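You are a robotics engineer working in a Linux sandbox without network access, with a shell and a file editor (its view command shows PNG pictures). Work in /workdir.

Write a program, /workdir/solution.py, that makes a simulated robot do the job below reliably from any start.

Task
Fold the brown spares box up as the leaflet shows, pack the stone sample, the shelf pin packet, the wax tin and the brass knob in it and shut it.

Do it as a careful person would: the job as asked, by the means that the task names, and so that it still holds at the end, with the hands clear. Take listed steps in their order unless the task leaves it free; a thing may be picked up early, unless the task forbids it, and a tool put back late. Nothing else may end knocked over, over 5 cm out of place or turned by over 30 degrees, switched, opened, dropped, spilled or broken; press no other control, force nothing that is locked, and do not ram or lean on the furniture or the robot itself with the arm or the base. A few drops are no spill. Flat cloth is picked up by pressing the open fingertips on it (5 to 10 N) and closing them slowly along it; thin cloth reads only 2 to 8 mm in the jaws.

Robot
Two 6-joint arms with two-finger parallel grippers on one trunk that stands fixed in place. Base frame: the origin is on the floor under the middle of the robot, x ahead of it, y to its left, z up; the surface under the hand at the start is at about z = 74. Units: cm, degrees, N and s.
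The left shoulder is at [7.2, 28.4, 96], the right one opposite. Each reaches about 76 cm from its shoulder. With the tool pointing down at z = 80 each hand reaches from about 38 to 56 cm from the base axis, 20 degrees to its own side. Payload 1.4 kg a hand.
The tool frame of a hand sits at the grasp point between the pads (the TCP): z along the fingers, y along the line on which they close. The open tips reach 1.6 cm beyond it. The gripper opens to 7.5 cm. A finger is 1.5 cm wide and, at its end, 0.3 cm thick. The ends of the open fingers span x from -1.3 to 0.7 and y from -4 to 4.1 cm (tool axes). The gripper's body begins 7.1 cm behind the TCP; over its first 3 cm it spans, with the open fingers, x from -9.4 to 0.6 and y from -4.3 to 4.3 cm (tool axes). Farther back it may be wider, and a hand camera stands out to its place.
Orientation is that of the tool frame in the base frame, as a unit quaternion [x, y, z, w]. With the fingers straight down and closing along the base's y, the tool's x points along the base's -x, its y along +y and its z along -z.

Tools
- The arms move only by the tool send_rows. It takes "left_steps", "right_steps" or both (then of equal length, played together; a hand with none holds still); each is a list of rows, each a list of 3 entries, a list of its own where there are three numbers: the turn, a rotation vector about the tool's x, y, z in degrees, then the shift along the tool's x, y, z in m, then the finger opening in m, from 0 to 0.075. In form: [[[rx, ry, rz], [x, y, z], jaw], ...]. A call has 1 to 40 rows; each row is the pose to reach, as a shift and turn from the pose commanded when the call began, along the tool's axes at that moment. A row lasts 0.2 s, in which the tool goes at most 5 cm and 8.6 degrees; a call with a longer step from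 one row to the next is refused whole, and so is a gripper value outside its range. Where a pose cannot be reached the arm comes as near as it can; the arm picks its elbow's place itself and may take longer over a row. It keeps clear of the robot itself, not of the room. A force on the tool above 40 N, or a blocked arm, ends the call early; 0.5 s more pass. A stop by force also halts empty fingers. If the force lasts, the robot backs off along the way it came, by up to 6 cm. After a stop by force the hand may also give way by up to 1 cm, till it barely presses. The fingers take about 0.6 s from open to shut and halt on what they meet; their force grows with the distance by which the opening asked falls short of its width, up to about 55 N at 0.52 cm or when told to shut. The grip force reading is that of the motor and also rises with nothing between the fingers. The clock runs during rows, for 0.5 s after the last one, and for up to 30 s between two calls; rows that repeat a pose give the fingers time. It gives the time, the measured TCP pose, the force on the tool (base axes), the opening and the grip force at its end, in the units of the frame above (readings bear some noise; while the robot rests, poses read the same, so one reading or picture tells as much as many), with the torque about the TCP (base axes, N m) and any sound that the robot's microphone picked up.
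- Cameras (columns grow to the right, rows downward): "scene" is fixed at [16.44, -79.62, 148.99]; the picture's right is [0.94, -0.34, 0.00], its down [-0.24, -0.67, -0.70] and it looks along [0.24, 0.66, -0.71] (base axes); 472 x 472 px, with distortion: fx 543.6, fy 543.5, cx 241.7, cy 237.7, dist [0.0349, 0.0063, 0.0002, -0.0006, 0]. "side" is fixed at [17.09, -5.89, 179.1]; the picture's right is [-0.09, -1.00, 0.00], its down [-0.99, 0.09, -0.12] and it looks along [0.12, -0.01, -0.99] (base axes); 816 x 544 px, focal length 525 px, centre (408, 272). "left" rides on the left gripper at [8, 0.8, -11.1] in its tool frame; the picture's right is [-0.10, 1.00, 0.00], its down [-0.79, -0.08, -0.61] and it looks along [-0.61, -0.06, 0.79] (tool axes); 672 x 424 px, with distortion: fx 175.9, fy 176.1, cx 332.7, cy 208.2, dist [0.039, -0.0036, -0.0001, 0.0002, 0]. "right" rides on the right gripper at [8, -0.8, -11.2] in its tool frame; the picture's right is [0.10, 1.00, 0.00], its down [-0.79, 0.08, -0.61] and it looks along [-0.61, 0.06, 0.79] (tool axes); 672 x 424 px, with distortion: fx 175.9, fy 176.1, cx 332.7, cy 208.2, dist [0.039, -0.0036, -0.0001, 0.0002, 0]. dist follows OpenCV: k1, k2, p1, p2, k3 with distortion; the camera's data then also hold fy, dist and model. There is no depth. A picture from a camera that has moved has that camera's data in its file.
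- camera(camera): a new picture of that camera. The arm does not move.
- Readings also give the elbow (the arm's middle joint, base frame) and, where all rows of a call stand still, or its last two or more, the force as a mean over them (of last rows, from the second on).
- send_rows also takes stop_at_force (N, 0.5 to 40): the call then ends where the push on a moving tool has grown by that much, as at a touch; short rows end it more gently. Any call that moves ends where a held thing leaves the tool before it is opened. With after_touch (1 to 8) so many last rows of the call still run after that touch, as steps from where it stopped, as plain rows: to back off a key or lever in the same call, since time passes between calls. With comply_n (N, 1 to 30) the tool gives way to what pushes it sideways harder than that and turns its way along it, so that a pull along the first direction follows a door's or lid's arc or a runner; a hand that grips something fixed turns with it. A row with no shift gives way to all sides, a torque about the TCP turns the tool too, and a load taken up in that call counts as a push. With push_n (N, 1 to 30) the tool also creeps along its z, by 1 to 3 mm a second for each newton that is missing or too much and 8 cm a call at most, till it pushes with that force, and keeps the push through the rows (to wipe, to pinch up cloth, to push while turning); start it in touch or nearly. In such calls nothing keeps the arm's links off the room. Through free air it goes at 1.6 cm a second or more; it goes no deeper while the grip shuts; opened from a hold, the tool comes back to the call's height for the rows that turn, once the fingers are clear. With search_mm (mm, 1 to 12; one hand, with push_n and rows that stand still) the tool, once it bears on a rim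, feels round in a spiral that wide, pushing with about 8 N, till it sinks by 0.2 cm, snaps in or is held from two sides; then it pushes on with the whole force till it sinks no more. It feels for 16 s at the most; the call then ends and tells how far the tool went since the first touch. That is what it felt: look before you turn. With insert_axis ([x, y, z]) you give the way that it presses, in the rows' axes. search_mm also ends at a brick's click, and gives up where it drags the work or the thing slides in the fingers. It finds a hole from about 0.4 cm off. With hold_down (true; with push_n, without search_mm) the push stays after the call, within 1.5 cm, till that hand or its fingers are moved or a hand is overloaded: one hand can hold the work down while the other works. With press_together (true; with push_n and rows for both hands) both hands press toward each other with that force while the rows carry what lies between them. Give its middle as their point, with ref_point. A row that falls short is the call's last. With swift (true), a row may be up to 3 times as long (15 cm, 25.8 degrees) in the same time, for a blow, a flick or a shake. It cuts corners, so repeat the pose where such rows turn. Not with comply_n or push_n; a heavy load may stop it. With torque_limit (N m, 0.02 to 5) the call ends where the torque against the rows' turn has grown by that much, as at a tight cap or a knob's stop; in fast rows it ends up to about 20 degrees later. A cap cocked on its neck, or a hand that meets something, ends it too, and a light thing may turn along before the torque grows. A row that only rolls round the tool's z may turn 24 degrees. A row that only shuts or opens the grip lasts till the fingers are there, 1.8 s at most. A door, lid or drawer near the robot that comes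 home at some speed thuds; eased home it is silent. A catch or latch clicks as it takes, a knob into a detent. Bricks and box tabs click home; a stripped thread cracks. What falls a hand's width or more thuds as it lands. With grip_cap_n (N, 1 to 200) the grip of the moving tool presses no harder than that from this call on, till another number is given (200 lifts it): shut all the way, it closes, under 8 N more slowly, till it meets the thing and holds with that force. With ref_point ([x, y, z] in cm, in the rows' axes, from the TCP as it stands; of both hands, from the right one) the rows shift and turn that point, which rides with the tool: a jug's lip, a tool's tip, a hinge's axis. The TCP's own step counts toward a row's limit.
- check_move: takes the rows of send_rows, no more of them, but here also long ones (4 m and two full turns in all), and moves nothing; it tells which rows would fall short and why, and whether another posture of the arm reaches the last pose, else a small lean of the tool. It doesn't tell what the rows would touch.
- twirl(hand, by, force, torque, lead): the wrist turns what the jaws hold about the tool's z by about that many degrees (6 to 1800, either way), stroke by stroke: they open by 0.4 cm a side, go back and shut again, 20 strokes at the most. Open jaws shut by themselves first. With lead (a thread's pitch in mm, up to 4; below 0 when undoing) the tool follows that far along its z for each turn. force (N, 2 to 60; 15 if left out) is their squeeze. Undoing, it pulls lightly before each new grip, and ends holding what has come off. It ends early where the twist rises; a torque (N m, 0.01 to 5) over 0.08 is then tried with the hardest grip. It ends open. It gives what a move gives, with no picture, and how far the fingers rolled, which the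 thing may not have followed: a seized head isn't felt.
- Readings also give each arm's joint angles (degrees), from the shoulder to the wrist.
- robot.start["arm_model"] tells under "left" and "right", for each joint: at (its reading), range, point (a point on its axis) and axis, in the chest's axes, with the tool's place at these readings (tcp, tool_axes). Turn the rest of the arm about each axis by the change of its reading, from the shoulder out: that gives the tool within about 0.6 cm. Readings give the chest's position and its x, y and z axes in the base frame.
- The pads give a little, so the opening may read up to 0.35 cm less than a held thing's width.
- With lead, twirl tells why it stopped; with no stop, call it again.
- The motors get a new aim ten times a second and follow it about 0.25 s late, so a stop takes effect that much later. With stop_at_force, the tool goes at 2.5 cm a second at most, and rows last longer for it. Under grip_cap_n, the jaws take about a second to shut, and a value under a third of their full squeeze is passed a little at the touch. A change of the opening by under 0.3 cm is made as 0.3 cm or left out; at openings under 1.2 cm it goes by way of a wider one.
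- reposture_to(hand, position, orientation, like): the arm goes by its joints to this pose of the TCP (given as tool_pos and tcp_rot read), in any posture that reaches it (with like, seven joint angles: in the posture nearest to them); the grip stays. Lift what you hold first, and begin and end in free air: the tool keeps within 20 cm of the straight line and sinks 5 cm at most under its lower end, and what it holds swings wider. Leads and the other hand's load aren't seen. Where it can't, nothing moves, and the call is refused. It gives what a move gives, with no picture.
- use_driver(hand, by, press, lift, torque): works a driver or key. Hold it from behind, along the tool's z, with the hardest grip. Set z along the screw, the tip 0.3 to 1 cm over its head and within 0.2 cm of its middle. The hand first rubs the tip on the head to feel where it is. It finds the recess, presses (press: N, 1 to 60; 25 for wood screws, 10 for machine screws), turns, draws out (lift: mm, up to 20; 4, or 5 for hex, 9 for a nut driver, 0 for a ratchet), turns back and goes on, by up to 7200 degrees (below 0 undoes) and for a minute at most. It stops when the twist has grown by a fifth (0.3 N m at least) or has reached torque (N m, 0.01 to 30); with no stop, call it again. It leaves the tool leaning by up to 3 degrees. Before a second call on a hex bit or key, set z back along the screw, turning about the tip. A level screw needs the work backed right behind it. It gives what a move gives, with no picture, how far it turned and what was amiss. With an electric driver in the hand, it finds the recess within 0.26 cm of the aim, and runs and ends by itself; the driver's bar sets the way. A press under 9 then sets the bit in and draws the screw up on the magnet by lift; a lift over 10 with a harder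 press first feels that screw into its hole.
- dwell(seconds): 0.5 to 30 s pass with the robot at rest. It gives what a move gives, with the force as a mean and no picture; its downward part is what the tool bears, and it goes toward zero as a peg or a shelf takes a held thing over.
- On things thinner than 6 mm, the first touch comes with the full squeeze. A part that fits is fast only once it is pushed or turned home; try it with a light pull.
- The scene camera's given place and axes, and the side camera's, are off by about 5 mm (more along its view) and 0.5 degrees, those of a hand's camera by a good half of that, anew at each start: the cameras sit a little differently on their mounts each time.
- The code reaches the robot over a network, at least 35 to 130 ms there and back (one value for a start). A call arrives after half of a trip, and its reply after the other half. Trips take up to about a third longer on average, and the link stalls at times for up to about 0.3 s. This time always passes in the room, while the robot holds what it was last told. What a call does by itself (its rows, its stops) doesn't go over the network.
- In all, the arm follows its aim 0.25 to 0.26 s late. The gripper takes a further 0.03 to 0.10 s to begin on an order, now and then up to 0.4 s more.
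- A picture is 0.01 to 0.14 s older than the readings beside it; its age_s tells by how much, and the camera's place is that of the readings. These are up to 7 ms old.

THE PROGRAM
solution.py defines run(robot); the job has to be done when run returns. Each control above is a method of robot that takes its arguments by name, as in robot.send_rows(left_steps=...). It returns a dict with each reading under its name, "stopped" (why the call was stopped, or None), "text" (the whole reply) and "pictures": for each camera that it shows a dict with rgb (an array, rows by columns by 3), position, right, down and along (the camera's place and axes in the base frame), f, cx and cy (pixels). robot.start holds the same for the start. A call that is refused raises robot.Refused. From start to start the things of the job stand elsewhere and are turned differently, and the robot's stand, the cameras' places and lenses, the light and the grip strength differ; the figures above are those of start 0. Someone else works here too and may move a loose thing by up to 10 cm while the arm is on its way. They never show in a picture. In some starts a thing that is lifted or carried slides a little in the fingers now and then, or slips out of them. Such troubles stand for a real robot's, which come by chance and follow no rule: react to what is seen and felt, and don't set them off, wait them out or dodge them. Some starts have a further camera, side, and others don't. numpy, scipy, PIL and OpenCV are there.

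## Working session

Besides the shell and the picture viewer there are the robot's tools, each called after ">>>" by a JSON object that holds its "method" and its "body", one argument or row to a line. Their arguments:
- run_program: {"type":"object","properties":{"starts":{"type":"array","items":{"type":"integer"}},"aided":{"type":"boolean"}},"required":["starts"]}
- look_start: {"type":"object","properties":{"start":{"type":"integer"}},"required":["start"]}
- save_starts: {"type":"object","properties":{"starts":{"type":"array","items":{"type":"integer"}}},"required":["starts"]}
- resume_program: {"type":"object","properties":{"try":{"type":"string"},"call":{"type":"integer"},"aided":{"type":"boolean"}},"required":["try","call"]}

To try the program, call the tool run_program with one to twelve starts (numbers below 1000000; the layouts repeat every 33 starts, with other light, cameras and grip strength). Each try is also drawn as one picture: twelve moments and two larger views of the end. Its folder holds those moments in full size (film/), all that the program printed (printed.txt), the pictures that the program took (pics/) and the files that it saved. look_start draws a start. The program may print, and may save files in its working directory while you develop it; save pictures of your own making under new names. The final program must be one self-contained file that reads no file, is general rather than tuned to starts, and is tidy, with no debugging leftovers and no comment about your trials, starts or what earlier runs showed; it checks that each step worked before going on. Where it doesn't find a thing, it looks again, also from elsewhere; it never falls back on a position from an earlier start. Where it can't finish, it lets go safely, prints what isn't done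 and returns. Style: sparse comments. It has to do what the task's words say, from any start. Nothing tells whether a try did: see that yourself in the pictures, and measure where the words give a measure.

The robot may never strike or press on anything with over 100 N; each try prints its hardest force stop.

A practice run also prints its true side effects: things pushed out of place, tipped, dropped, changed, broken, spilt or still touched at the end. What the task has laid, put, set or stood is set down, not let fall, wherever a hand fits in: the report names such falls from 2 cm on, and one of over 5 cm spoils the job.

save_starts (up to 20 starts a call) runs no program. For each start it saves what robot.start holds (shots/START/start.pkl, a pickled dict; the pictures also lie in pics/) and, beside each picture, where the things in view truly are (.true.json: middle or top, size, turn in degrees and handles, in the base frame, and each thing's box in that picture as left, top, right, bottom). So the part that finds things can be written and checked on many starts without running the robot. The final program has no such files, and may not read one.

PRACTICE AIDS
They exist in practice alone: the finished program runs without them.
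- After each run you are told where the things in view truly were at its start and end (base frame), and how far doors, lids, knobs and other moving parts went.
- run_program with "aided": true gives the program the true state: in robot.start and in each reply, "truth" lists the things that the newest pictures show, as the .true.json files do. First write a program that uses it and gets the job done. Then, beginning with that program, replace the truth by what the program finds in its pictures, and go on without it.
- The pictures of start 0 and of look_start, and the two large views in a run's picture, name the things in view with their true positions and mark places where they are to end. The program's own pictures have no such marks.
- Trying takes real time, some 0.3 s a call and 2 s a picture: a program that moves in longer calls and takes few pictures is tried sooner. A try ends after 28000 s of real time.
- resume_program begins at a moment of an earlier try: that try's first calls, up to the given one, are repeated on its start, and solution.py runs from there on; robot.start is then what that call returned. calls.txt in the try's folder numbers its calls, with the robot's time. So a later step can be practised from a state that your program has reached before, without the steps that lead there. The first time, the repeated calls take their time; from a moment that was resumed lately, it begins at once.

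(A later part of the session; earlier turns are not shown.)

```bash
cd /workdir; cat src/c_vision.py
```

```text
# ---------------------------------------------------------------- pictures

def table_grid(xs, ys, step, height=0):
    return np.dstack(np.meshgrid(np.arange(*xs, step, float), np.arange(*ys, step, float), TABLE + height))


def camera_pose(picture):
    return pose(squared_up(np.transpose([picture['right'], picture['down'], picture['along']])), picture['position'])


class View:
    """An undistorted picture as colour cues, measured against the colour of the table."""

    def __init__(self, picture, camera, hidden=(), white=None):
        self.camera = camera
        self.f = np.array([picture['f'], picture.get('fy', picture['f'])])
        self.centre = np.array([picture['cx'], picture['cy']])
        K = np.array([[self.f[0], 0, self.centre[0]], [0, self.f[1], self.centre[1]], [0, 0, 1]])
        rgb = np.dstack([picture['rgb'], np.ones_like(picture['rgb'][..., 0])]).astype(np.float32)
        rgb = cv2.undistort(rgb, K, np.array(picture.get('dist', np.zeros(5)), float))
        known = (rgb[..., 3] > 0.99).astype(np.uint8)
        for points in hidden:
            self.paint(known, points, 0)
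        self.known = cv2.erode(known, np.ones((7, 7), np.uint8), borderValue=0).astype(np.float32)
        rgb = cv2.GaussianBlur(rgb[..., :3], (0, 0), 0.7)
        r, g, b = np.log(rgb + 3).transpose(2, 0, 1)
        self.cues, self.blue = np.dstack([r - g, g - b, (r + g + b) / 3]), b
        self.glare = ramp(rgb[..., 1], 238, 250)
        self.white = self.table_colour() if white is None else white
        self.cues -= self.white
        card = np.clip(self.cues[..., 0] / 0.21 + self.cues[..., 1] / 0.53, -0.1, 1.1)
        sure = self.known * np.clip((self.cues[..., 2] + self.white[2] - 2.6) / 0.6, 0, 1)
        self.vote = cv2.resize(np.clip(4 * card - 2, -1, 1) * sure, None, fx=0.5, fy=0.5, interpolation=cv2.INTER_AREA)
        slopes = [cv2.Sobel(cv2.GaussianBlur(m, (0, 0), 0.6), cv2.CV_32F, *d, scale=1 / 8)
                  for m in (card, self.cues[..., 2]) for d in ((1, 0), (0, 1))]
        self.slopes = np.dstack(slopes) * self.known[..., None]

    def local(self, points):
        return (np.asarray(points, float) - self.camera[:3, 3]) @ self.camera[:3, :3]

    def pixels(self, points):
        c = self.local(points)
        return self.centre + self.f * c[..., :2] / np.maximum(c[..., 2:], 1e-3)

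    def rays(self, pixels):
        xy = (pixels - self.centre) / self.f
        return np.concatenate([xy, np.ones_like(xy[..., :1])], -1) @ self.camera[:3, :3].T

    def paint(self, canvas, points, value, scale=1.0):
        """Fills the outline of a convex solid."""
        c = self.local(points)
        ahead = c[:, 2] > 1.5
        if not ahead.any():
            return
        a, b = c[ahead][:, None], c[~ahead][None]
        c = np.r_[c[ahead], (a + (b - a) * (a[..., 2:] - 1.5) / (a[..., 2:] - b[..., 2:])).reshape(-1, 3)]
        uv = (self.centre + 0.5 + self.f * c[:, :2] / c[:, 2:]) * scale - 0.5
        cv2.fillConvexPoly(canvas, cv2.convexHull(np.round(uv * 16).astype(np.int32)), value, cv2.LINE_8, 4)

    @staticmethod
    def pick(image, pixels):
        uv = np.atleast_3d(pixels).astype(np.float32)
        return cv2.remap(image, uv[..., 0], uv[..., 1], cv2.INTER_LINEAR)

    def from_above(self, image, points):
        pixels = (self.pixels(points) + 0.5) * len(image) / len(self.known) - 0.5
        return self.pick(image, np.where(self.local(points)[..., 2:] > 1, pixels, -9).clip(-9, 9999))

    def table_colour(self):
        grid = table_grid((28, 62), (-50, 50), 1)
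        cues = self.from_above(self.cues, grid)[self.from_above(self.known, grid) > 0.99]
        if len(cues) < 100:
            return np.float32([0.05, 0.19, 5.1])
        cues = cues[cues[:, 2] >= np.percentile(cues[:, 2], 40)]
        cues = cues[cues[:, 0] < np.percentile(cues[:, 0], 20) + 0.07]
        unclipped = cues[cues[:, 2] < 5.4]
        return np.median(unclipped if len(unclipped) > 50 else cues, 0)


# ---------------------------------------------------------------- fitting the box to pictures

Edges = namedtuple('Edges', 'panel point pixel normal rim weight')


def first_hits(panels, origin, rays):
    """Index (-1 for none) and depth of the first panel on each ray."""
    o = np.einsum('pi,pij->pj', origin - panels[:, :3, 3], panels[:, :3, :3])
    d = rays @ panels[:, :3, :3]
    t = (CARD / 2 - o[:, 2:]) / (d[..., 2] + 1e-9)
    xy = o[:, None, :2] + t[..., None] * d[..., :2]
    inside = (BOUNDS[..., :2] @ xy.transpose(0, 2, 1) + BOUNDS[..., 2:]).max(1) <= 0
    t = np.where(inside & (t > 0), t, 1e6)
    depth = t.min(0)
    return np.where(depth < 1e6, t.argmin(0), -1), depth


def visible_edges(view, panels, among=None):
    """The model's edge points that the view should show, against the background (rim) or other card."""
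    keep = np.flatnonzero(np.ones(len(EDGE_PANEL)) if among is None else among[EDGE_PANEL])
    k = EDGE_PANEL[keep]
    R = panels[k, :3, :3]
    point = np.einsum('nij,nj->ni', R[..., :2], EDGE_POINT[keep]) + R[..., 2] * CARD / 2 + panels[k, :3, 3]
    along, out = (np.einsum('nij,nj->ni', R[..., :2], v[keep]) for v in (EDGE_ALONG, EDGE_OUT))
    sight = np.cross(along, point - view.camera[:3, 3])
    point += R[..., 2] * CARD * 0.4 * np.tanh(3 * (sight * R[..., 2]).sum(1) / ((sight * out).sum(1) + 1e-9))[:, None]
    pixel, depth = view.pixels(point), view.local(point)[:, 2]
    tangent = (view.pixels(point + 0.1 * along) - pixel) * 8
    length = norm(tangent, axis=1) + 1e-9
    normal = np.c_[tangent[:, 1], -tangent[:, 0]] / length[:, None]
    normal *= np.sign(((view.pixels(point + 0.1 * out) - pixel) * normal).sum(1))[:, None]
    ok = (depth > 3) & (view.pick(view.known, pixel.clip(-9, 9999)[None])[0] > 0.99)
    k, point, pixel, depth, normal, length = (v[ok] for v in (k, point, pixel, depth, normal, length))
    probes = pixel + np.array([-2, 2, 4.0])[:, None, None] * normal
    hit, far = (v.reshape(3, -1) for v in first_hits(panels, view.camera[:3, 3], view.rays(probes).reshape(-1, 3)))
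    rim = hit[1] < 0
    bend = abs((panels[k, :3, 2] * panels[hit[1], :3, 2]).sum(1))
    ok = (hit[0] == k) & (hit[1] == hit[2]) & (hit[1] != k) & (far[1] > depth - 0.8)
    ok &= rim | (bend < 0.85) | (far[1] > depth + 2)
    weight = np.minimum(length, 8) / 8 * np.where(rim | (far[1] > depth + 1), 1, 0.5)
    return Edges(*(v[ok] for v in (k, point, pixel, normal, rim, weight)))


def edge_strength(view, edges, steps):
    g = view.pick(view.slopes, edges.pixel[:, None] + steps[:, None] * edges.normal[:, None])
    card, light = ((g[..., i:i + 2] * edges.normal[:, None]).sum(-1) for i in (0, 2))
    return np.where(edges.rim[:, None], -card / 0.16, abs(light) / 0.05)


def area_score(views, panels):
    total = 0
    for view in views:
        canvas = np.zeros(view.vote.shape, np.uint8)
        for P, corners in zip(panels, CORNERS):
            view.paint(canvas, apply(P, corners), 1, 0.5)
        total += cv2.mean(view.vote, canvas)[0] * cv2.countNonZero(canvas)
    return total


def edge_score(views, panels, among=None):
    total = 0
    for view in views:
        edges = visible_edges(view, panels, among)
        if len(edges.panel):
            strength = edge_strength(view, edges, np.arange(-2, 2.1)) * [0.7, 0.9, 1, 0.9, 0.7]
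            total += edges.weight @ (strength.max(1).clip(0, 1) - 0.4)
    return total


def climb(score, start, steps, rounds=3):
    """Pattern search for the best score."""
    x, steps = np.array(start, float), np.diag(np.array(steps, float))
    best = score(x)
    for _ in range(rounds):
        for _ in range(8):
            before = best
            for d in np.r_[steps, -steps]:
                s = score(x + d)
                if s > best:
                    best, x = s, x + d
            if best == before:
                break
        steps = steps / 2
    return x, best


def refine(views, box, angles, hinges, box_sd, camera_sd, reach):
    """Draws the model's edges onto those in the pictures; the cameras may give a little too."""
    angles, n = dict(angles), 6 + len(hinges)
    sd = np.r_[box_sd, [15] * len(hinges), np.tile(np.repeat(camera_sd, 3), len(views))]
    moved, support = np.zeros(len(sd)), np.zeros((len(NAMES), 2))
    for r in reach:
        panels, rows, misses, weights = placed(box, angles), [], [], []
        support[:] = 0
        for i, view in enumerate(views):
            e = visible_edges(view, panels)
            if not len(e.panel):
                continue
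            steps = np.arange(-r - 1, r + 1.1, 0.5)
            g = edge_strength(view, e, steps)
            peak = (np.minimum(g, 1 + 0.1 * g) * np.exp(-0.3 * (steps / r) ** 2)).argmax(1)
            near = g * (abs(steps - steps[peak, None]) <= 2)
            w = np.maximum(near - 0.6 * near.max(1, keepdims=True), 0) + 1e-9
            miss, found = w @ steps / w.sum(1), near.max(1) > 0.4
            c, m = view.local(e.point), e.normal * view.f
            pull = np.c_[m, -(m * c[:, :2]).sum(1) / c[:, 2]] / c[:, 2:] @ view.camera[:3, :3].T
            J = np.zeros((len(miss), len(sd)))
            J[:, :6] = np.c_[pull, np.radians(np.cross(e.point - box[:3, 3], pull))]
            for j, name in enumerate(hinges):
                P, p = panels[NAMES.index(name)], PANELS[name]
                speed = np.cross(P[:3, :2] @ p.axis, e.point - apply(P, (*p.pivot, CARD / 2)))
                J[:, 6 + j] = np.radians((speed * pull).sum(1)) * MOVES[name][e.panel]
            J[:, n + 6 * i:n + 6 * i + 6] = -np.c_[pull, np.radians(np.cross(e.point - view.camera[:3, 3], pull))]
            rows.append(J), misses.append(miss), weights.append(e.weight * found * np.where(e.rim, 1, 0.6))
            np.add.at(support, e.panel, np.c_[e.weight * found * (abs(miss) < 1.8), e.weight])
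        if not rows:
            break
        J, miss, weight = (np.concatenate(v) for v in (rows, misses, weights))
        step = np.zeros(len(sd))
        for scale in np.maximum([r / 2, r / 3, r / 4, r / 4], 1):
            w = weight / (1 + ((miss - J @ step) / scale) ** 2) ** 2 / scale ** 2
            spread = inv((J.T * w) @ J + np.diag(sd ** -2.0))
            step = spread @ ((J.T * w) @ miss - moved / sd ** 2)
        moved += step
        box = nudged(box, step[:6])
        for name, d in zip(hinges, step[6:]):
            angles[name] = angles.get(name, 0) + d
        for view, i in zip(views, range(n, len(sd), 6)):
            view.camera, view.spread = nudged(view.camera, step[i:i + 6]), spread[i:i + 6, i:i + 6]
    return box, angles, dict(zip(NAMES, support))


ON_TABLE = (2, 2, 0.02, 0.3, 0.3, 6)


def fit_box(views, box, angles, spans):
    """Pose and crease angles from a guess. spans gives, for each crease that is sought, its range."""
    angles = dict(angles)

    def scan(name, candidates):
        def score(a):
            panels = placed(box, {**angles, name: a})
            return edge_score(views, panels, MOVES[name]) + area_score(views, panels) / 25 - abs(a - angles[name]) / 40
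        angles[name] = max(candidates, key=score)

    for name in spans:
        angles.setdefault(name, 0)
    for size in (1.0, 0.5):
        x, _ = climb(lambda x: area_score(views, placed(box @ pose(rz(x[2]), (x[0], x[1], 0)), angles)),
                     (0, 0, 0), (size, size, 3 * size))
        box = box @ pose(rz(x[2]), (x[0], x[1], 0))
        for name, (low, high) in spans.items():
            scan(name, sweep(low, high, 4))
        box, angles, support = refine(views, box, angles, list(spans), ON_TABLE, (0.1, 0.25), (6, 4, 3))
    return box, angles, support


def blank_guesses(views):
    """The likeliest pose of the flat blank, and the likeliest one that is turned end for end."""
    grid = table_grid((0, 90), (-60, 60), 1)
    votes = sum(view.from_above(view.vote, grid) for view in views).clip(-2, 2)
    found = []
    for yaw in range(0, 360, 3):
        stencil = np.zeros((65, 65), np.float32)
        for corners in CORNERS:
            cv2.fillConvexPoly(stencil, np.int32(((corners @ rz(yaw).T)[:, :2] + 32) * 16), 1, cv2.LINE_8, 4)
        score = cv2.filter2D(votes, -1, stencil, borderType=cv2.BORDER_CONSTANT)
        found.append((score.max(), yaw, grid.reshape(-1, 3)[score.argmax(), :2]))
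    best = max(found, key=lambda f: f[0])
    other = max((f for f in found if abs(wrap(f[1] - best[1])) > 160), key=lambda f: f[0])
    return [flat(*xy, yaw) for _, yaw, xy in (best, other)]


def align(view, box, rough):
    """Moves the view's camera till the flat blank fits. Gives the edge points that fit, and those that should."""
    start, panels = view.camera, placed(box, {})

    def score(x):
        view.camera = nudged(start, x)
        return area_score([view], panels)
    if rough:
        view.camera = nudged(start, climb(score, np.zeros(6), (1, 1, 0.3, 2, 2, 2))[0])
    support = refine([view], box, {}, [], [1e-3] * 6, (1.5, 4), (10, 8, 6, 4, 3, 3))[2]
    return sum(support.values())


# ---------------------------------------------------------------- finding the things and the leaflet

# size: width (in the jaws), length, height; pinch: height of the fingertips, least and most opening, force in N;
# slot: the X of its row in the box, and the turn of the hand there
Thing = namedtuple('Thing', 'size round pinch slot')
THINGS = {
    'stone sample': Thing((5, 7, 1.8), False, (0.5, 4.4, 5.4, 25), (2.4, 90)),
    'shelf pin packet': Thing((5.4, 4, 1.8), False, (0.5, 3.4, 5.8, 8), (-2.9, 0)),
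    'wax tin': Thing((5, 5, 1.9), True, (0.5, 4.4, 5.4, 15), (2.4, 90)),
    'brass knob': Thing((3.4, 3.4, 2), True, (1.15, 1.1, 3.6, 20), (-2.9, 0)),
}


def likeness(view, name=None):
    """How much each pixel has the thing's colour (0 to 1); with no name, that of the table or the card."""
    red, yellow, light = cv2.split(view.cues)
    grey = ramp(abs(red + 0.02), 0.2, 0.1) * ramp(yellow, -0.03, -0.1)
    if name == 'stone sample':
        ground = likeness(view)
        around = cv2.blur(ground * light, (101, 101)) / (cv2.blur(ground, (101, 101)) + 1e-4)
        like = grey * ramp(light - around, -0.15, -0.3)
    elif name == 'shelf pin packet':
        like = ramp(red + yellow, -0.25, -0.5)
    elif name == 'wax tin':
        like = np.maximum(grey, view.glare)
    elif name == 'brass knob':
        like = ramp(yellow - 0.5 * red, 0.2, 0.38)
    else:
        like = np.maximum(ramp(yellow, -0.09, -0.03) * ramp(yellow - 0.5 * red, 0.38, 0.2), view.glare)
    return like * view.known


def solid(name):
    """Corners of the thing, with its width along y."""
    (width, length, height), is_round = THINGS[name][:2]
    if not is_round:
        return np.array([(x * length / 2, y * width / 2, z) for x in (-1, 1) for y in (-1, 1) for z in (0, height)])
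    rings = ((1.5, 0), (1.7, 0.4), (0.8, 2)) if name == 'brass knob' else ((2.45, 1.1), (2.45, 1.9))
    return np.array([(r * cos(a), r * sin(a), z) for r, z in rings for a in range(0, 360, 20)])


def radius(name):
    return norm(solid(name)[:, :2], axis=1).max()


def band(inner, outer, step):
    """A kernel that takes the mean over a ring, and the ring's outward directions."""
    y, x = step * np.mgrid[-16:17, -16:17].astype(np.float32)
    r = np.hypot(x, y)
    kernel = np.float32((inner <= r) & (r <= outer))
    return kernel / kernel.sum(), x / (r + 1e-6), y / (r + 1e-6)


def nearness(view, points):
    return np.minimum(1, 40 / norm(points - view.camera[:3, 3], axis=-1)) ** 2


def patch_score(views, name, grid, step):
    """How well a patch of the thing's colour, with table or card round it, is seen at each point."""
    sums = sum(np.float32(nearness(view, grid))[..., None]
               * view.from_above(np.dstack([likeness(view, name), likeness(view), view.known]), grid) for view in views)
    rings = (0, min(THINGS[name].size[:2]) / 2 - 0.3), (radius(name) + 1, radius(name) + 2.5)
    inside, around = (cv2.filter2D(sums, -1, band(*ring, step)[0]) for ring in rings)
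    return inside[..., 0] / (inside[..., 2] + 0.04) * ramp(around[..., 1] / (around[..., 2] + 0.02), 0.3, 0.8)


def rim_score(views, name, grid, step):
    """How well the rim of a bright round lid is seen about each point; this holds in shade and in glare."""
    ring, dx, dy = band(radius(name) - 0.2, radius(name) + 0.2, step)
    total, weights = 0, 0.04
    for view in views:
        blue, like, known = cv2.split(view.from_above(np.dstack([view.blue, likeness(view, name), view.known]), grid))
        gx, gy = (cv2.Sobel(blue, cv2.CV_32F, *d, scale=1 / 8 / step) for d in ((1, 0), (0, 1)))
        scale = known / (np.hypot(gx, gy) + 0.03)
        inward = -cv2.filter2D(gx * scale, -1, ring * dx) - cv2.filter2D(gy * scale, -1, ring * dy)
        core = band(0, radius(name) - 0.5, step)[0]
        colour = cv2.filter2D(like, -1, core) / (cv2.filter2D(known, -1, core) + 0.02)
        seen = cv2.filter2D(known, -1, ring)
        score = ramp(inward / (seen + 0.1), 0.3, 0.85) * ramp(colour, 0.4, 0.8)
        weight = nearness(view, grid) * ramp(seen, 0.4, 0.8)
        total += weight * (0.3 * score + 0.7 * cv2.dilate(score, np.ones((7, 7), np.uint8)))
        weights += weight
    return total / weights


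def fit_shape(views, name, spot):
    """The pose near the spot in which the thing best covers its colour, or None if it covers too little."""
    corners, maps = solid(name), [likeness(view, name) for view in views]
    votes = [2 * like - view.known for view, like in zip(views, maps)]

    def cover(x, images):
        total = 0
        for view, image in zip(views, images):
            canvas = np.zeros(image.shape, np.uint8)
            view.paint(canvas, apply(flat(*x), corners), 1)
            total += cv2.mean(image, canvas)[0] * cv2.countNonZero(canvas) * nearness(view, spot)
        return total
    turns = [0] if THINGS[name].round else range(0, 180, 15)
    x = max(((*spot[:2], yaw) for yaw in turns), key=lambda x: cover(x, votes))
    x = climb(lambda x: cover(x, votes), x, (0.5, 0.5, 8), 4)[0]
    return flat(*x) if cover(x, maps) > 0.5 * max(cover(x, [view.known for view in views]), 40) else None


def find_thing(views, name, xs=(19, 76), ys=(-56, 56), doubts=()):
    """The thing's pose on the table, or None. Places where it was sought in vain count for less."""
    by_rim = name == 'wax tin'
    step, height = (0.25, THINGS[name].size[2]) if by_rim else (0.5, 1.1)
    grid = table_grid((xs[0] - 16 * step, xs[1] + 16 * step), (ys[0] - 16 * step, ys[1] + 16 * step), step, height)
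    score = (rim_score if by_rim else patch_score)(views, name, grid, step)[16:-16, 16:-16].ravel()
    spots = grid[16:-16, 16:-16].reshape(-1, 3)
    score[score < 0.3] = 0
    for where in doubts:
        score[norm(spots - where[:3, 3], axis=1) < 5] /= 2
    for _ in range(3):
        if not score.any():
            break
        spot = spots[score.argmax()]
        found = flat(*spot[:2], 0) if by_rim else fit_shape(views, name, spot)
        if found is not None:
            return found
        score[norm(spots - spot, axis=1) < 5] = 0
    return None


def table_map(views, grid):
    """The share of the views in which each point looks like bare table or card."""
    sums = sum(view.from_above(np.dstack([likeness(view), view.known]), grid) for view in views)
    return sums[..., 0] / (sums[..., 1] + 0.1)


def leaflet_foot(views, beyond):
    """The x at which the free table ends ahead of the robot; it is known to be free up to beyond."""
    grid = table_grid((beyond, 90), (-14, 14), 0.25)
    known = sum(view.from_above(view.known, grid) for view in views).sum(0)
    other = sum(view.from_above(view.known * ramp(view.cues[..., 1], -0.01, -0.06), grid) for view in views).sum(0)
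    ends = (other > 0.3 * known) | (known < 20)
    lasting = np.convolve(ends, np.ones(6), 'valid') == 6
    return grid[0, lasting.argmax() if lasting.any() else -1, 0]
```

```bash
cd /workdir; cat src/a_geometry.py src/b_arm.py
```

```text
"""Folds the spares box from its flat blank, packs the four things in it and shuts it.

Lengths are in cm, angles in degrees. The box frame lies under the middle of the box's floor,
with X from the front wall to the lid, Y across and Z up.
"""
import re
from collections import namedtuple
from contextlib import suppress
from functools import lru_cache
from itertools import product

import cv2
import numpy as np
from scipy.optimize import least_squares
from scipy.spatial.transform import Rotation

cv2.setNumThreads(1)

HANDS = ('left', 'right')
SIDE = {'left': 1, 'right': -1}
OTHER = {'left': 'right', 'right': 'left'}
TABLE = 74.0


class Trouble(Exception):
    """A step did not go as it should."""


class Unreachable(Trouble):
    """A planned move is out of reach or too near the robot's body."""


# ---------------------------------------------------------------- geometry

inv, norm = np.linalg.inv, np.linalg.norm


def sin(a):
    return np.sin(np.radians(a))


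def cos(a):
    return np.cos(np.radians(a))


def ramp(x, zero, one):
    return np.clip((x - zero) / (one - zero), 0, 1)


def wrap(a, period=360):
    return (a + period / 2) % period - period / 2


def turn(v):
    """Rotation matrix of a rotation vector."""
    return cv2.Rodrigues(np.radians(np.asarray(v, float)))[0]


def turn_of(R):
    return np.degrees(Rotation.from_matrix(R).as_rotvec())


def rx(a):
    return turn((a, 0, 0))


def ry(a):
    return turn((0, a, 0))


def rz(a):
    return turn((0, 0, a))


def pose(R=None, p=(0, 0, 0)):
    P = np.eye(4)
    if R is not None:
        P[:3, :3] = R
    P[:3, 3] = p
    return P


def shift(x=0, y=0, z=0):
    return pose(None, (x, y, z))


def about(R, p):
    return pose(R, p - R @ np.asarray(p, float))


def flat(x, y, yaw):
    return pose(rz(yaw), (x, y, TABLE))


def yaw_of(P):
    return np.degrees(np.arctan2(P[1, 0], P[0, 0]))


def apply(P, points):
    return np.asarray(points, float) @ P[:3, :3].T + P[:3, 3]


def blend(A, B, k):
    return pose(turn(k * turn_of(B[:3, :3] @ A[:3, :3].T)) @ A[:3, :3], A[:3, 3] + k * (B[:3, 3] - A[:3, 3]))


def nudged(P, d):
    return pose(turn(d[3:]) @ P[:3, :3], P[:3, 3] + d[:3])


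def difference(A, B):
    return np.r_[B[:3, 3] - A[:3, 3], turn_of(B[:3, :3] @ A[:3, :3].T)]


def apart(A, B):
    return norm(difference(A, B).reshape(2, 3), axis=1)


def squared_up(M):
    u, _, vt = np.linalg.svd(np.asarray(M, float))
    return u @ vt


def sweep(a, b, step):
    return np.linspace(a, b, int(np.ceil(abs(b - a) / step)) + 1)


# ---------------------------------------------------------------- the blank

CARD = 0.16
Panel = namedtuple('Panel', 'parent outline pivot axis')


def mirrored(outline):
    return [(x, -y) for x, y in outline][::-1]


def across(*half):
    return list(half) + mirrored(half)


def blank_panels():
    panels = {
        'floor': Panel(None, across((6.95, 10.1), (-6.95, 10.1)), (0, 0), (0, 0)),
        'front': Panel('floor', across((-6.95, 10.1), (-12.2, 10.1)), (-6.95, 0), (0, 1)),
        'top': Panel('front', across((-12.2, 9.9), (-12.66, 9.9)), (-12.2, 0), (0, 1)),
        'inner': Panel('top', across((-12.66, 9.9), (-17.76, 9.6)), (-12.66, 0), (0, 1)),
        'back': Panel('floor', across((12.2, 10.1), (6.95, 10.1)), (6.95, 0), (0, -1)),
        'lid': Panel('back', across((25.35, 9.75), (12.2, 9.75)), (12.2, 0), (0, -1)),
        'flap': Panel('lid', across((29.85, 8.1), (25.35, 9.25)), (25.35, 0), (0, -1)),
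    }
    side = [(-6.75, 10.1), (6.75, 10.1), (6.75, 15.3), (-6.75, 15.3)]
    front_ear = [(-6.75, 10.4), (-6.75, 15.15), (-10.7, 15.15), (-12.6, 14.2), (-12.6, 10.4)]
    back_ear = [(6.75, 10.4), (12.45, 10.4), (12.45, 14.2), (10.55, 15.15), (6.75, 15.15)]
    wing = [(12.7, 9.75), (24.85, 9.75), (23.2, 14.2), (17.6, 14.2), (15.9, 13.35), (14.4, 12.35), (13.3, 11.25)]
    for hand, g in SIDE.items():
        own = list if g > 0 else mirrored
        panels[hand + ' side'] = Panel('floor', own(side), (0, g * 10.1), (g, 0))
        panels[hand + ' front ear'] = Panel(hand + ' side', own(front_ear), (-6.75, g * 12), (0, 1))
        panels[hand + ' back ear'] = Panel(hand + ' side', own(back_ear), (6.75, g * 12), (0, -1))
        panels[hand + ' wing'] = Panel('lid', own(wing), (18, g * 9.75), (g, 0))
    return panels


PANELS = blank_panels()
NAMES = list(PANELS)


def frames(angles):
    """Each panel's pose in the box frame; points of the flat blank are its local coordinates."""
    out = {'floor': np.eye(4)}
    for name, p in list(PANELS.items())[1:]:
        a = angles.get(name, 0)
        out[name] = out[p.parent] @ about(turn((a * p.axis[0], a * p.axis[1], 0)), (*p.pivot, CARD / 2))
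    return out


def hangs_on(name, hinge):
    return name is not None and (name == hinge or hangs_on(PANELS[name].parent, hinge))


def outline_tables():
    bounds = np.zeros((len(NAMES), 7, 3))
    samples = []
    for k, p in enumerate(PANELS.values()):
        corners = np.array(p.outline, float)
        for i, (a, b) in enumerate(zip(corners, np.roll(corners, -1, 0))):
            d = (b - a) / norm(b - a)
            out = np.array([d[1], -d[0]])
            bounds[k, i] = (*out, -out @ a)
            n = int(round(norm(b - a) / 0.8))
            samples += [(k, *(a + (b - a) * (j + 0.5) / n), *d, *out) for j in range(n)]
    samples = np.array(samples)
    return bounds, samples[:, 0].astype(int), samples[:, 1:3], samples[:, 3:5], samples[:, 5:7]


BOUNDS, EDGE_PANEL, EDGE_POINT, EDGE_ALONG, EDGE_OUT = outline_tables()
MOVES = {hinge: np.array([hangs_on(n, hinge) for n in NAMES]) for hinge in NAMES}
CORNERS = [np.c_[p.outline, np.full(len(p.outline), CARD / 2)] for p in PANELS.values()]


def placed(box, angles):
    return box @ np.array(list(frames(angles).values()))


def card_distance(panels, points):
    """About how far each point is from the nearest card."""
    local = (np.asarray(points, float) - panels[:, None, :3, 3]) @ panels[:, :3, :3]
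    beside = (BOUNDS[..., :2] @ local[..., :2].transpose(0, 2, 1) + BOUNDS[..., 2:]).max(1).clip(0)
    return np.hypot(beside, local[..., 2]).min(0)


def far_extent(box, angles):
    """The largest x that the box reaches."""
    return max(apply(P, corners)[:, 0].max() for P, corners in zip(placed(box, angles), CORNERS))


# ---------------------------------------------------------------- the arms

JOINTS = [0, 1, 3, 4, 5, 6]
TIP = shift(z=1.6)
OPEN = 7.5
DOWN = ry(180)
FRICTION_LAG = np.array([0.07, 0.2, 0.23, 0.7, 0.55, 0.65])
# Balls (x, y, z, radius) round the gripper, in the frame of the fingertips.
BALLS = np.array([[8.9, 0, -13.8, 2.3], [0, 0, -1, 2.5]]
                 + [[x, y, -6.6, 4.3] for x in (-8.4, -2) for y in (-3.5, 0, 3.5)]
                 + [[-4.4, 0, z, 3.4] for z in range(-12, -22, -3)] + [[x, 0, -14, 1.4] for x in (0, 3, 6)])
BEAM = [(x, y, z) for x in (-15, 16.2) for y in (-46, 46) for z in (78.8, 86.3)]


def lean(hand, roll=0, pitch=0, yaw=0):
    """Fingers down; the wrist leans to its own side (roll) or to the robot (pitch), the body swings in (yaw)."""
    g = SIDE[hand]
    return rx(-g * roll) @ ry(-pitch) @ rz(-g * yaw) @ DOWN


@lru_cache(None)
def gripper_parts(jaw):
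    """Corners of the gripper's convex parts, in the frame of the fingertips."""
    parts = []
    for g in (1, -1):
        for span in (((0, -0.6), (4.5, -4.5)), ((4.5, -4.5), (6.2, -9.4), (8, -9.4))):
            parts.append([(x, g * (jaw / 2 + t), -d) for d, wide in span for x in (0.7, wide)
                          for t in (0, 0.3 + 0.26 * d)])
    parts.append([(x, y, z) for x in (-9.4, 0.7) for y in (-4.3, 4.3) for z in (-8, -10.5)])
    parts.append([(-4.4 + 2.9 * cos(a), 2.9 * sin(a), z) for a in range(0, 360, 45) for z in (-10.5, -21)])
    parts.append([(x, y, z) for x, z in ((7, -14), (10, -14), (8.6, -12.4), (8.6, -15.4)) for y in (-2, 2)])
    return [np.array(p, float) for p in parts]


@lru_cache(None)
def gripper_skin(jaw):
    """Points all over the gripper, in the frame of the fingertips."""
    return np.unique(np.concatenate([(k * part[:, None] + (1 - k) * part).reshape(-1, 3)
                                     for part in gripper_parts(jaw) for k in (0.25, 0.5)]).round(1), axis=0)


class Arm:
    """Kinematics, calibration and row planning of one arm. Poses are those of the fingertips."""

    def __init__(self, hand, start):
        model, chest = start['arm_model'][hand], np.array(start['chest position'])
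        self.hand = hand
        self.zero = np.array(model['at'])[JOINTS]
        self.limits = np.array(model['range'], float)[JOINTS]
        self.points = np.array(model['point'])[JOINTS] + chest
        axes = np.array(model['axis'])[JOINTS]
        self.axes = axes / norm(axes, axis=1)[:, None]
        self.tool = pose(squared_up(np.transpose(model['tool_axes'])), model['tcp'] + chest)
        # joint offsets (6), camera shift and turn (6), shoulder shift and yaw (4)
        self.errors = np.zeros(16)
        self.jaw, self.offset = min(start[hand + '_gripper_width'], OPEN), np.zeros(3)
        self.read(start)
        self.resync()

    def read(self, reply):
        h = self.hand
        self.q = np.array(reply[h + '_joint angles'])[JOINTS]
        self.reading = pose(Rotation.from_quat(reply[h + '_tcp_rot']).as_matrix(), reply[h + '_tool_pos'])
        self.force = np.array(reply[h + '_force'])
        self.width = reply[h + '_gripper_width']

    def resync(self):
        self.sent, self.q_sent, self.aim, self.heading = self.reading, self.q, self.now(), np.zeros(6)

    def chain(self, q):
        A, axes, points = np.eye(4), [], []
        for axis, point, angle in zip(self.axes, self.points, q - self.zero):
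            axes.append(A[:3, :3] @ axis)
            points.append(apply(A, point))
            A = A @ about(turn(axis * angle), point)
        return A @ self.tool, np.array(axes), np.array(points)

    def shoulder(self, errors):
        return shift(*errors[12:15]) @ about(rz(errors[15]), self.points[0])

    def true_tool(self, q, reading, errors):
        return self.shoulder(errors) @ self.chain(q + errors[:6])[0] @ inv(self.chain(q)[0]) @ reading

    def true_camera(self, q, reading, camera, errors):
        mount = pose(turn(errors[9:12]), errors[6:9])
        return self.true_tool(q, reading, errors) @ inv(reading) @ camera @ mount

    def now(self):
        return self.true_tool(self.q, self.reading, self.errors) @ TIP

    def solve(self, P, q):
        """Joint readings that bring the fingertips to P, searched from q."""
        goal, bias = inv(self.shoulder(self.errors)) @ P @ inv(TIP), self.errors[:6]
        for _ in range(30):
            C, axes, points = self.chain(q + bias)
            miss = np.r_[goal[:3, 3] - C[:3, 3], 15 * np.radians(turn_of(goal[:3, :3] @ C[:3, :3].T))]
            if norm(miss) < 0.01:
                break
            J = np.vstack([np.cross(axes, C[:3, 3] - points).T, 15 * axes.T])
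            step = np.linalg.solve(J.T @ J + np.eye(6), J.T @ miss)
            step *= min(1, 0.4 / abs(step).max())
            q = np.clip(q + np.degrees(step), self.limits[:, 0] + 1, self.limits[:, 1] - 1)
        if norm(miss) > 0.05:
            raise Unreachable(f'the {self.hand} hand cannot reach {P[:3, 3].round(1)}')
        if self.room(q) < 0.6:
            raise Unreachable(f'the {self.hand} hand would meet the robot at {P[:3, 3].round(1)}')
        return q

    def room(self, q):
        """Clearance of hand and wrist from the beam that carries the arms, and from this arm's foot."""
        C, _, points = self.chain(q)
        centres = np.r_[apply(C @ TIP, BALLS[:, :3]), points[3:5]]
        d = np.c_[centres[:, 0] - 15.4, np.maximum(79.6 - centres[:, 2], centres[:, 2] - 85.5)]
        beam = norm(np.maximum(d, 0), axis=1) + np.minimum(d.max(1), 0)
        foot = norm(np.maximum(centres - points[1], (-np.inf, -np.inf, 0)), axis=1) - 4.5
        return (np.minimum(beam, foot) - np.r_[BALLS[:, 3], 5.6, 5.1]).min()

    def command(self, aim, q, jaw):
        """The TCP pose to send for a row, leading each joint by its friction."""
        self.heading = np.clip(self.heading + (q - self.q_sent) / 0.15, -1, 1)
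        self.aim, self.q_sent, self.jaw = aim, q, jaw
        self.sent = self.chain(q + FRICTION_LAG * self.heading)[0]
        return self.sent

    def miss(self):
        return self.aim[:3, 3] - self.now()[:3, 3]

    def trim(self, gain=1.0, limit=2.0):
        offset = self.offset + gain * self.miss()
        self.offset = offset * min(1, limit / max(norm(offset), 1e-6))

    def silhouette(self):
        """Convex point sets that cover gripper and arm."""
        P, points = self.now(), self.chain(self.q)[2]
        cube = np.array([(x, y, z) for x in (-1, 1) for y in (-1, 1) for z in (-1, 1)])
        links = [np.r_[a + 4 * cube, b + 4 * cube] for a, b in zip(points[:4], points[1:5])]
        return [apply(P, part) for part in gripper_parts(round(self.width, 1))], links
```

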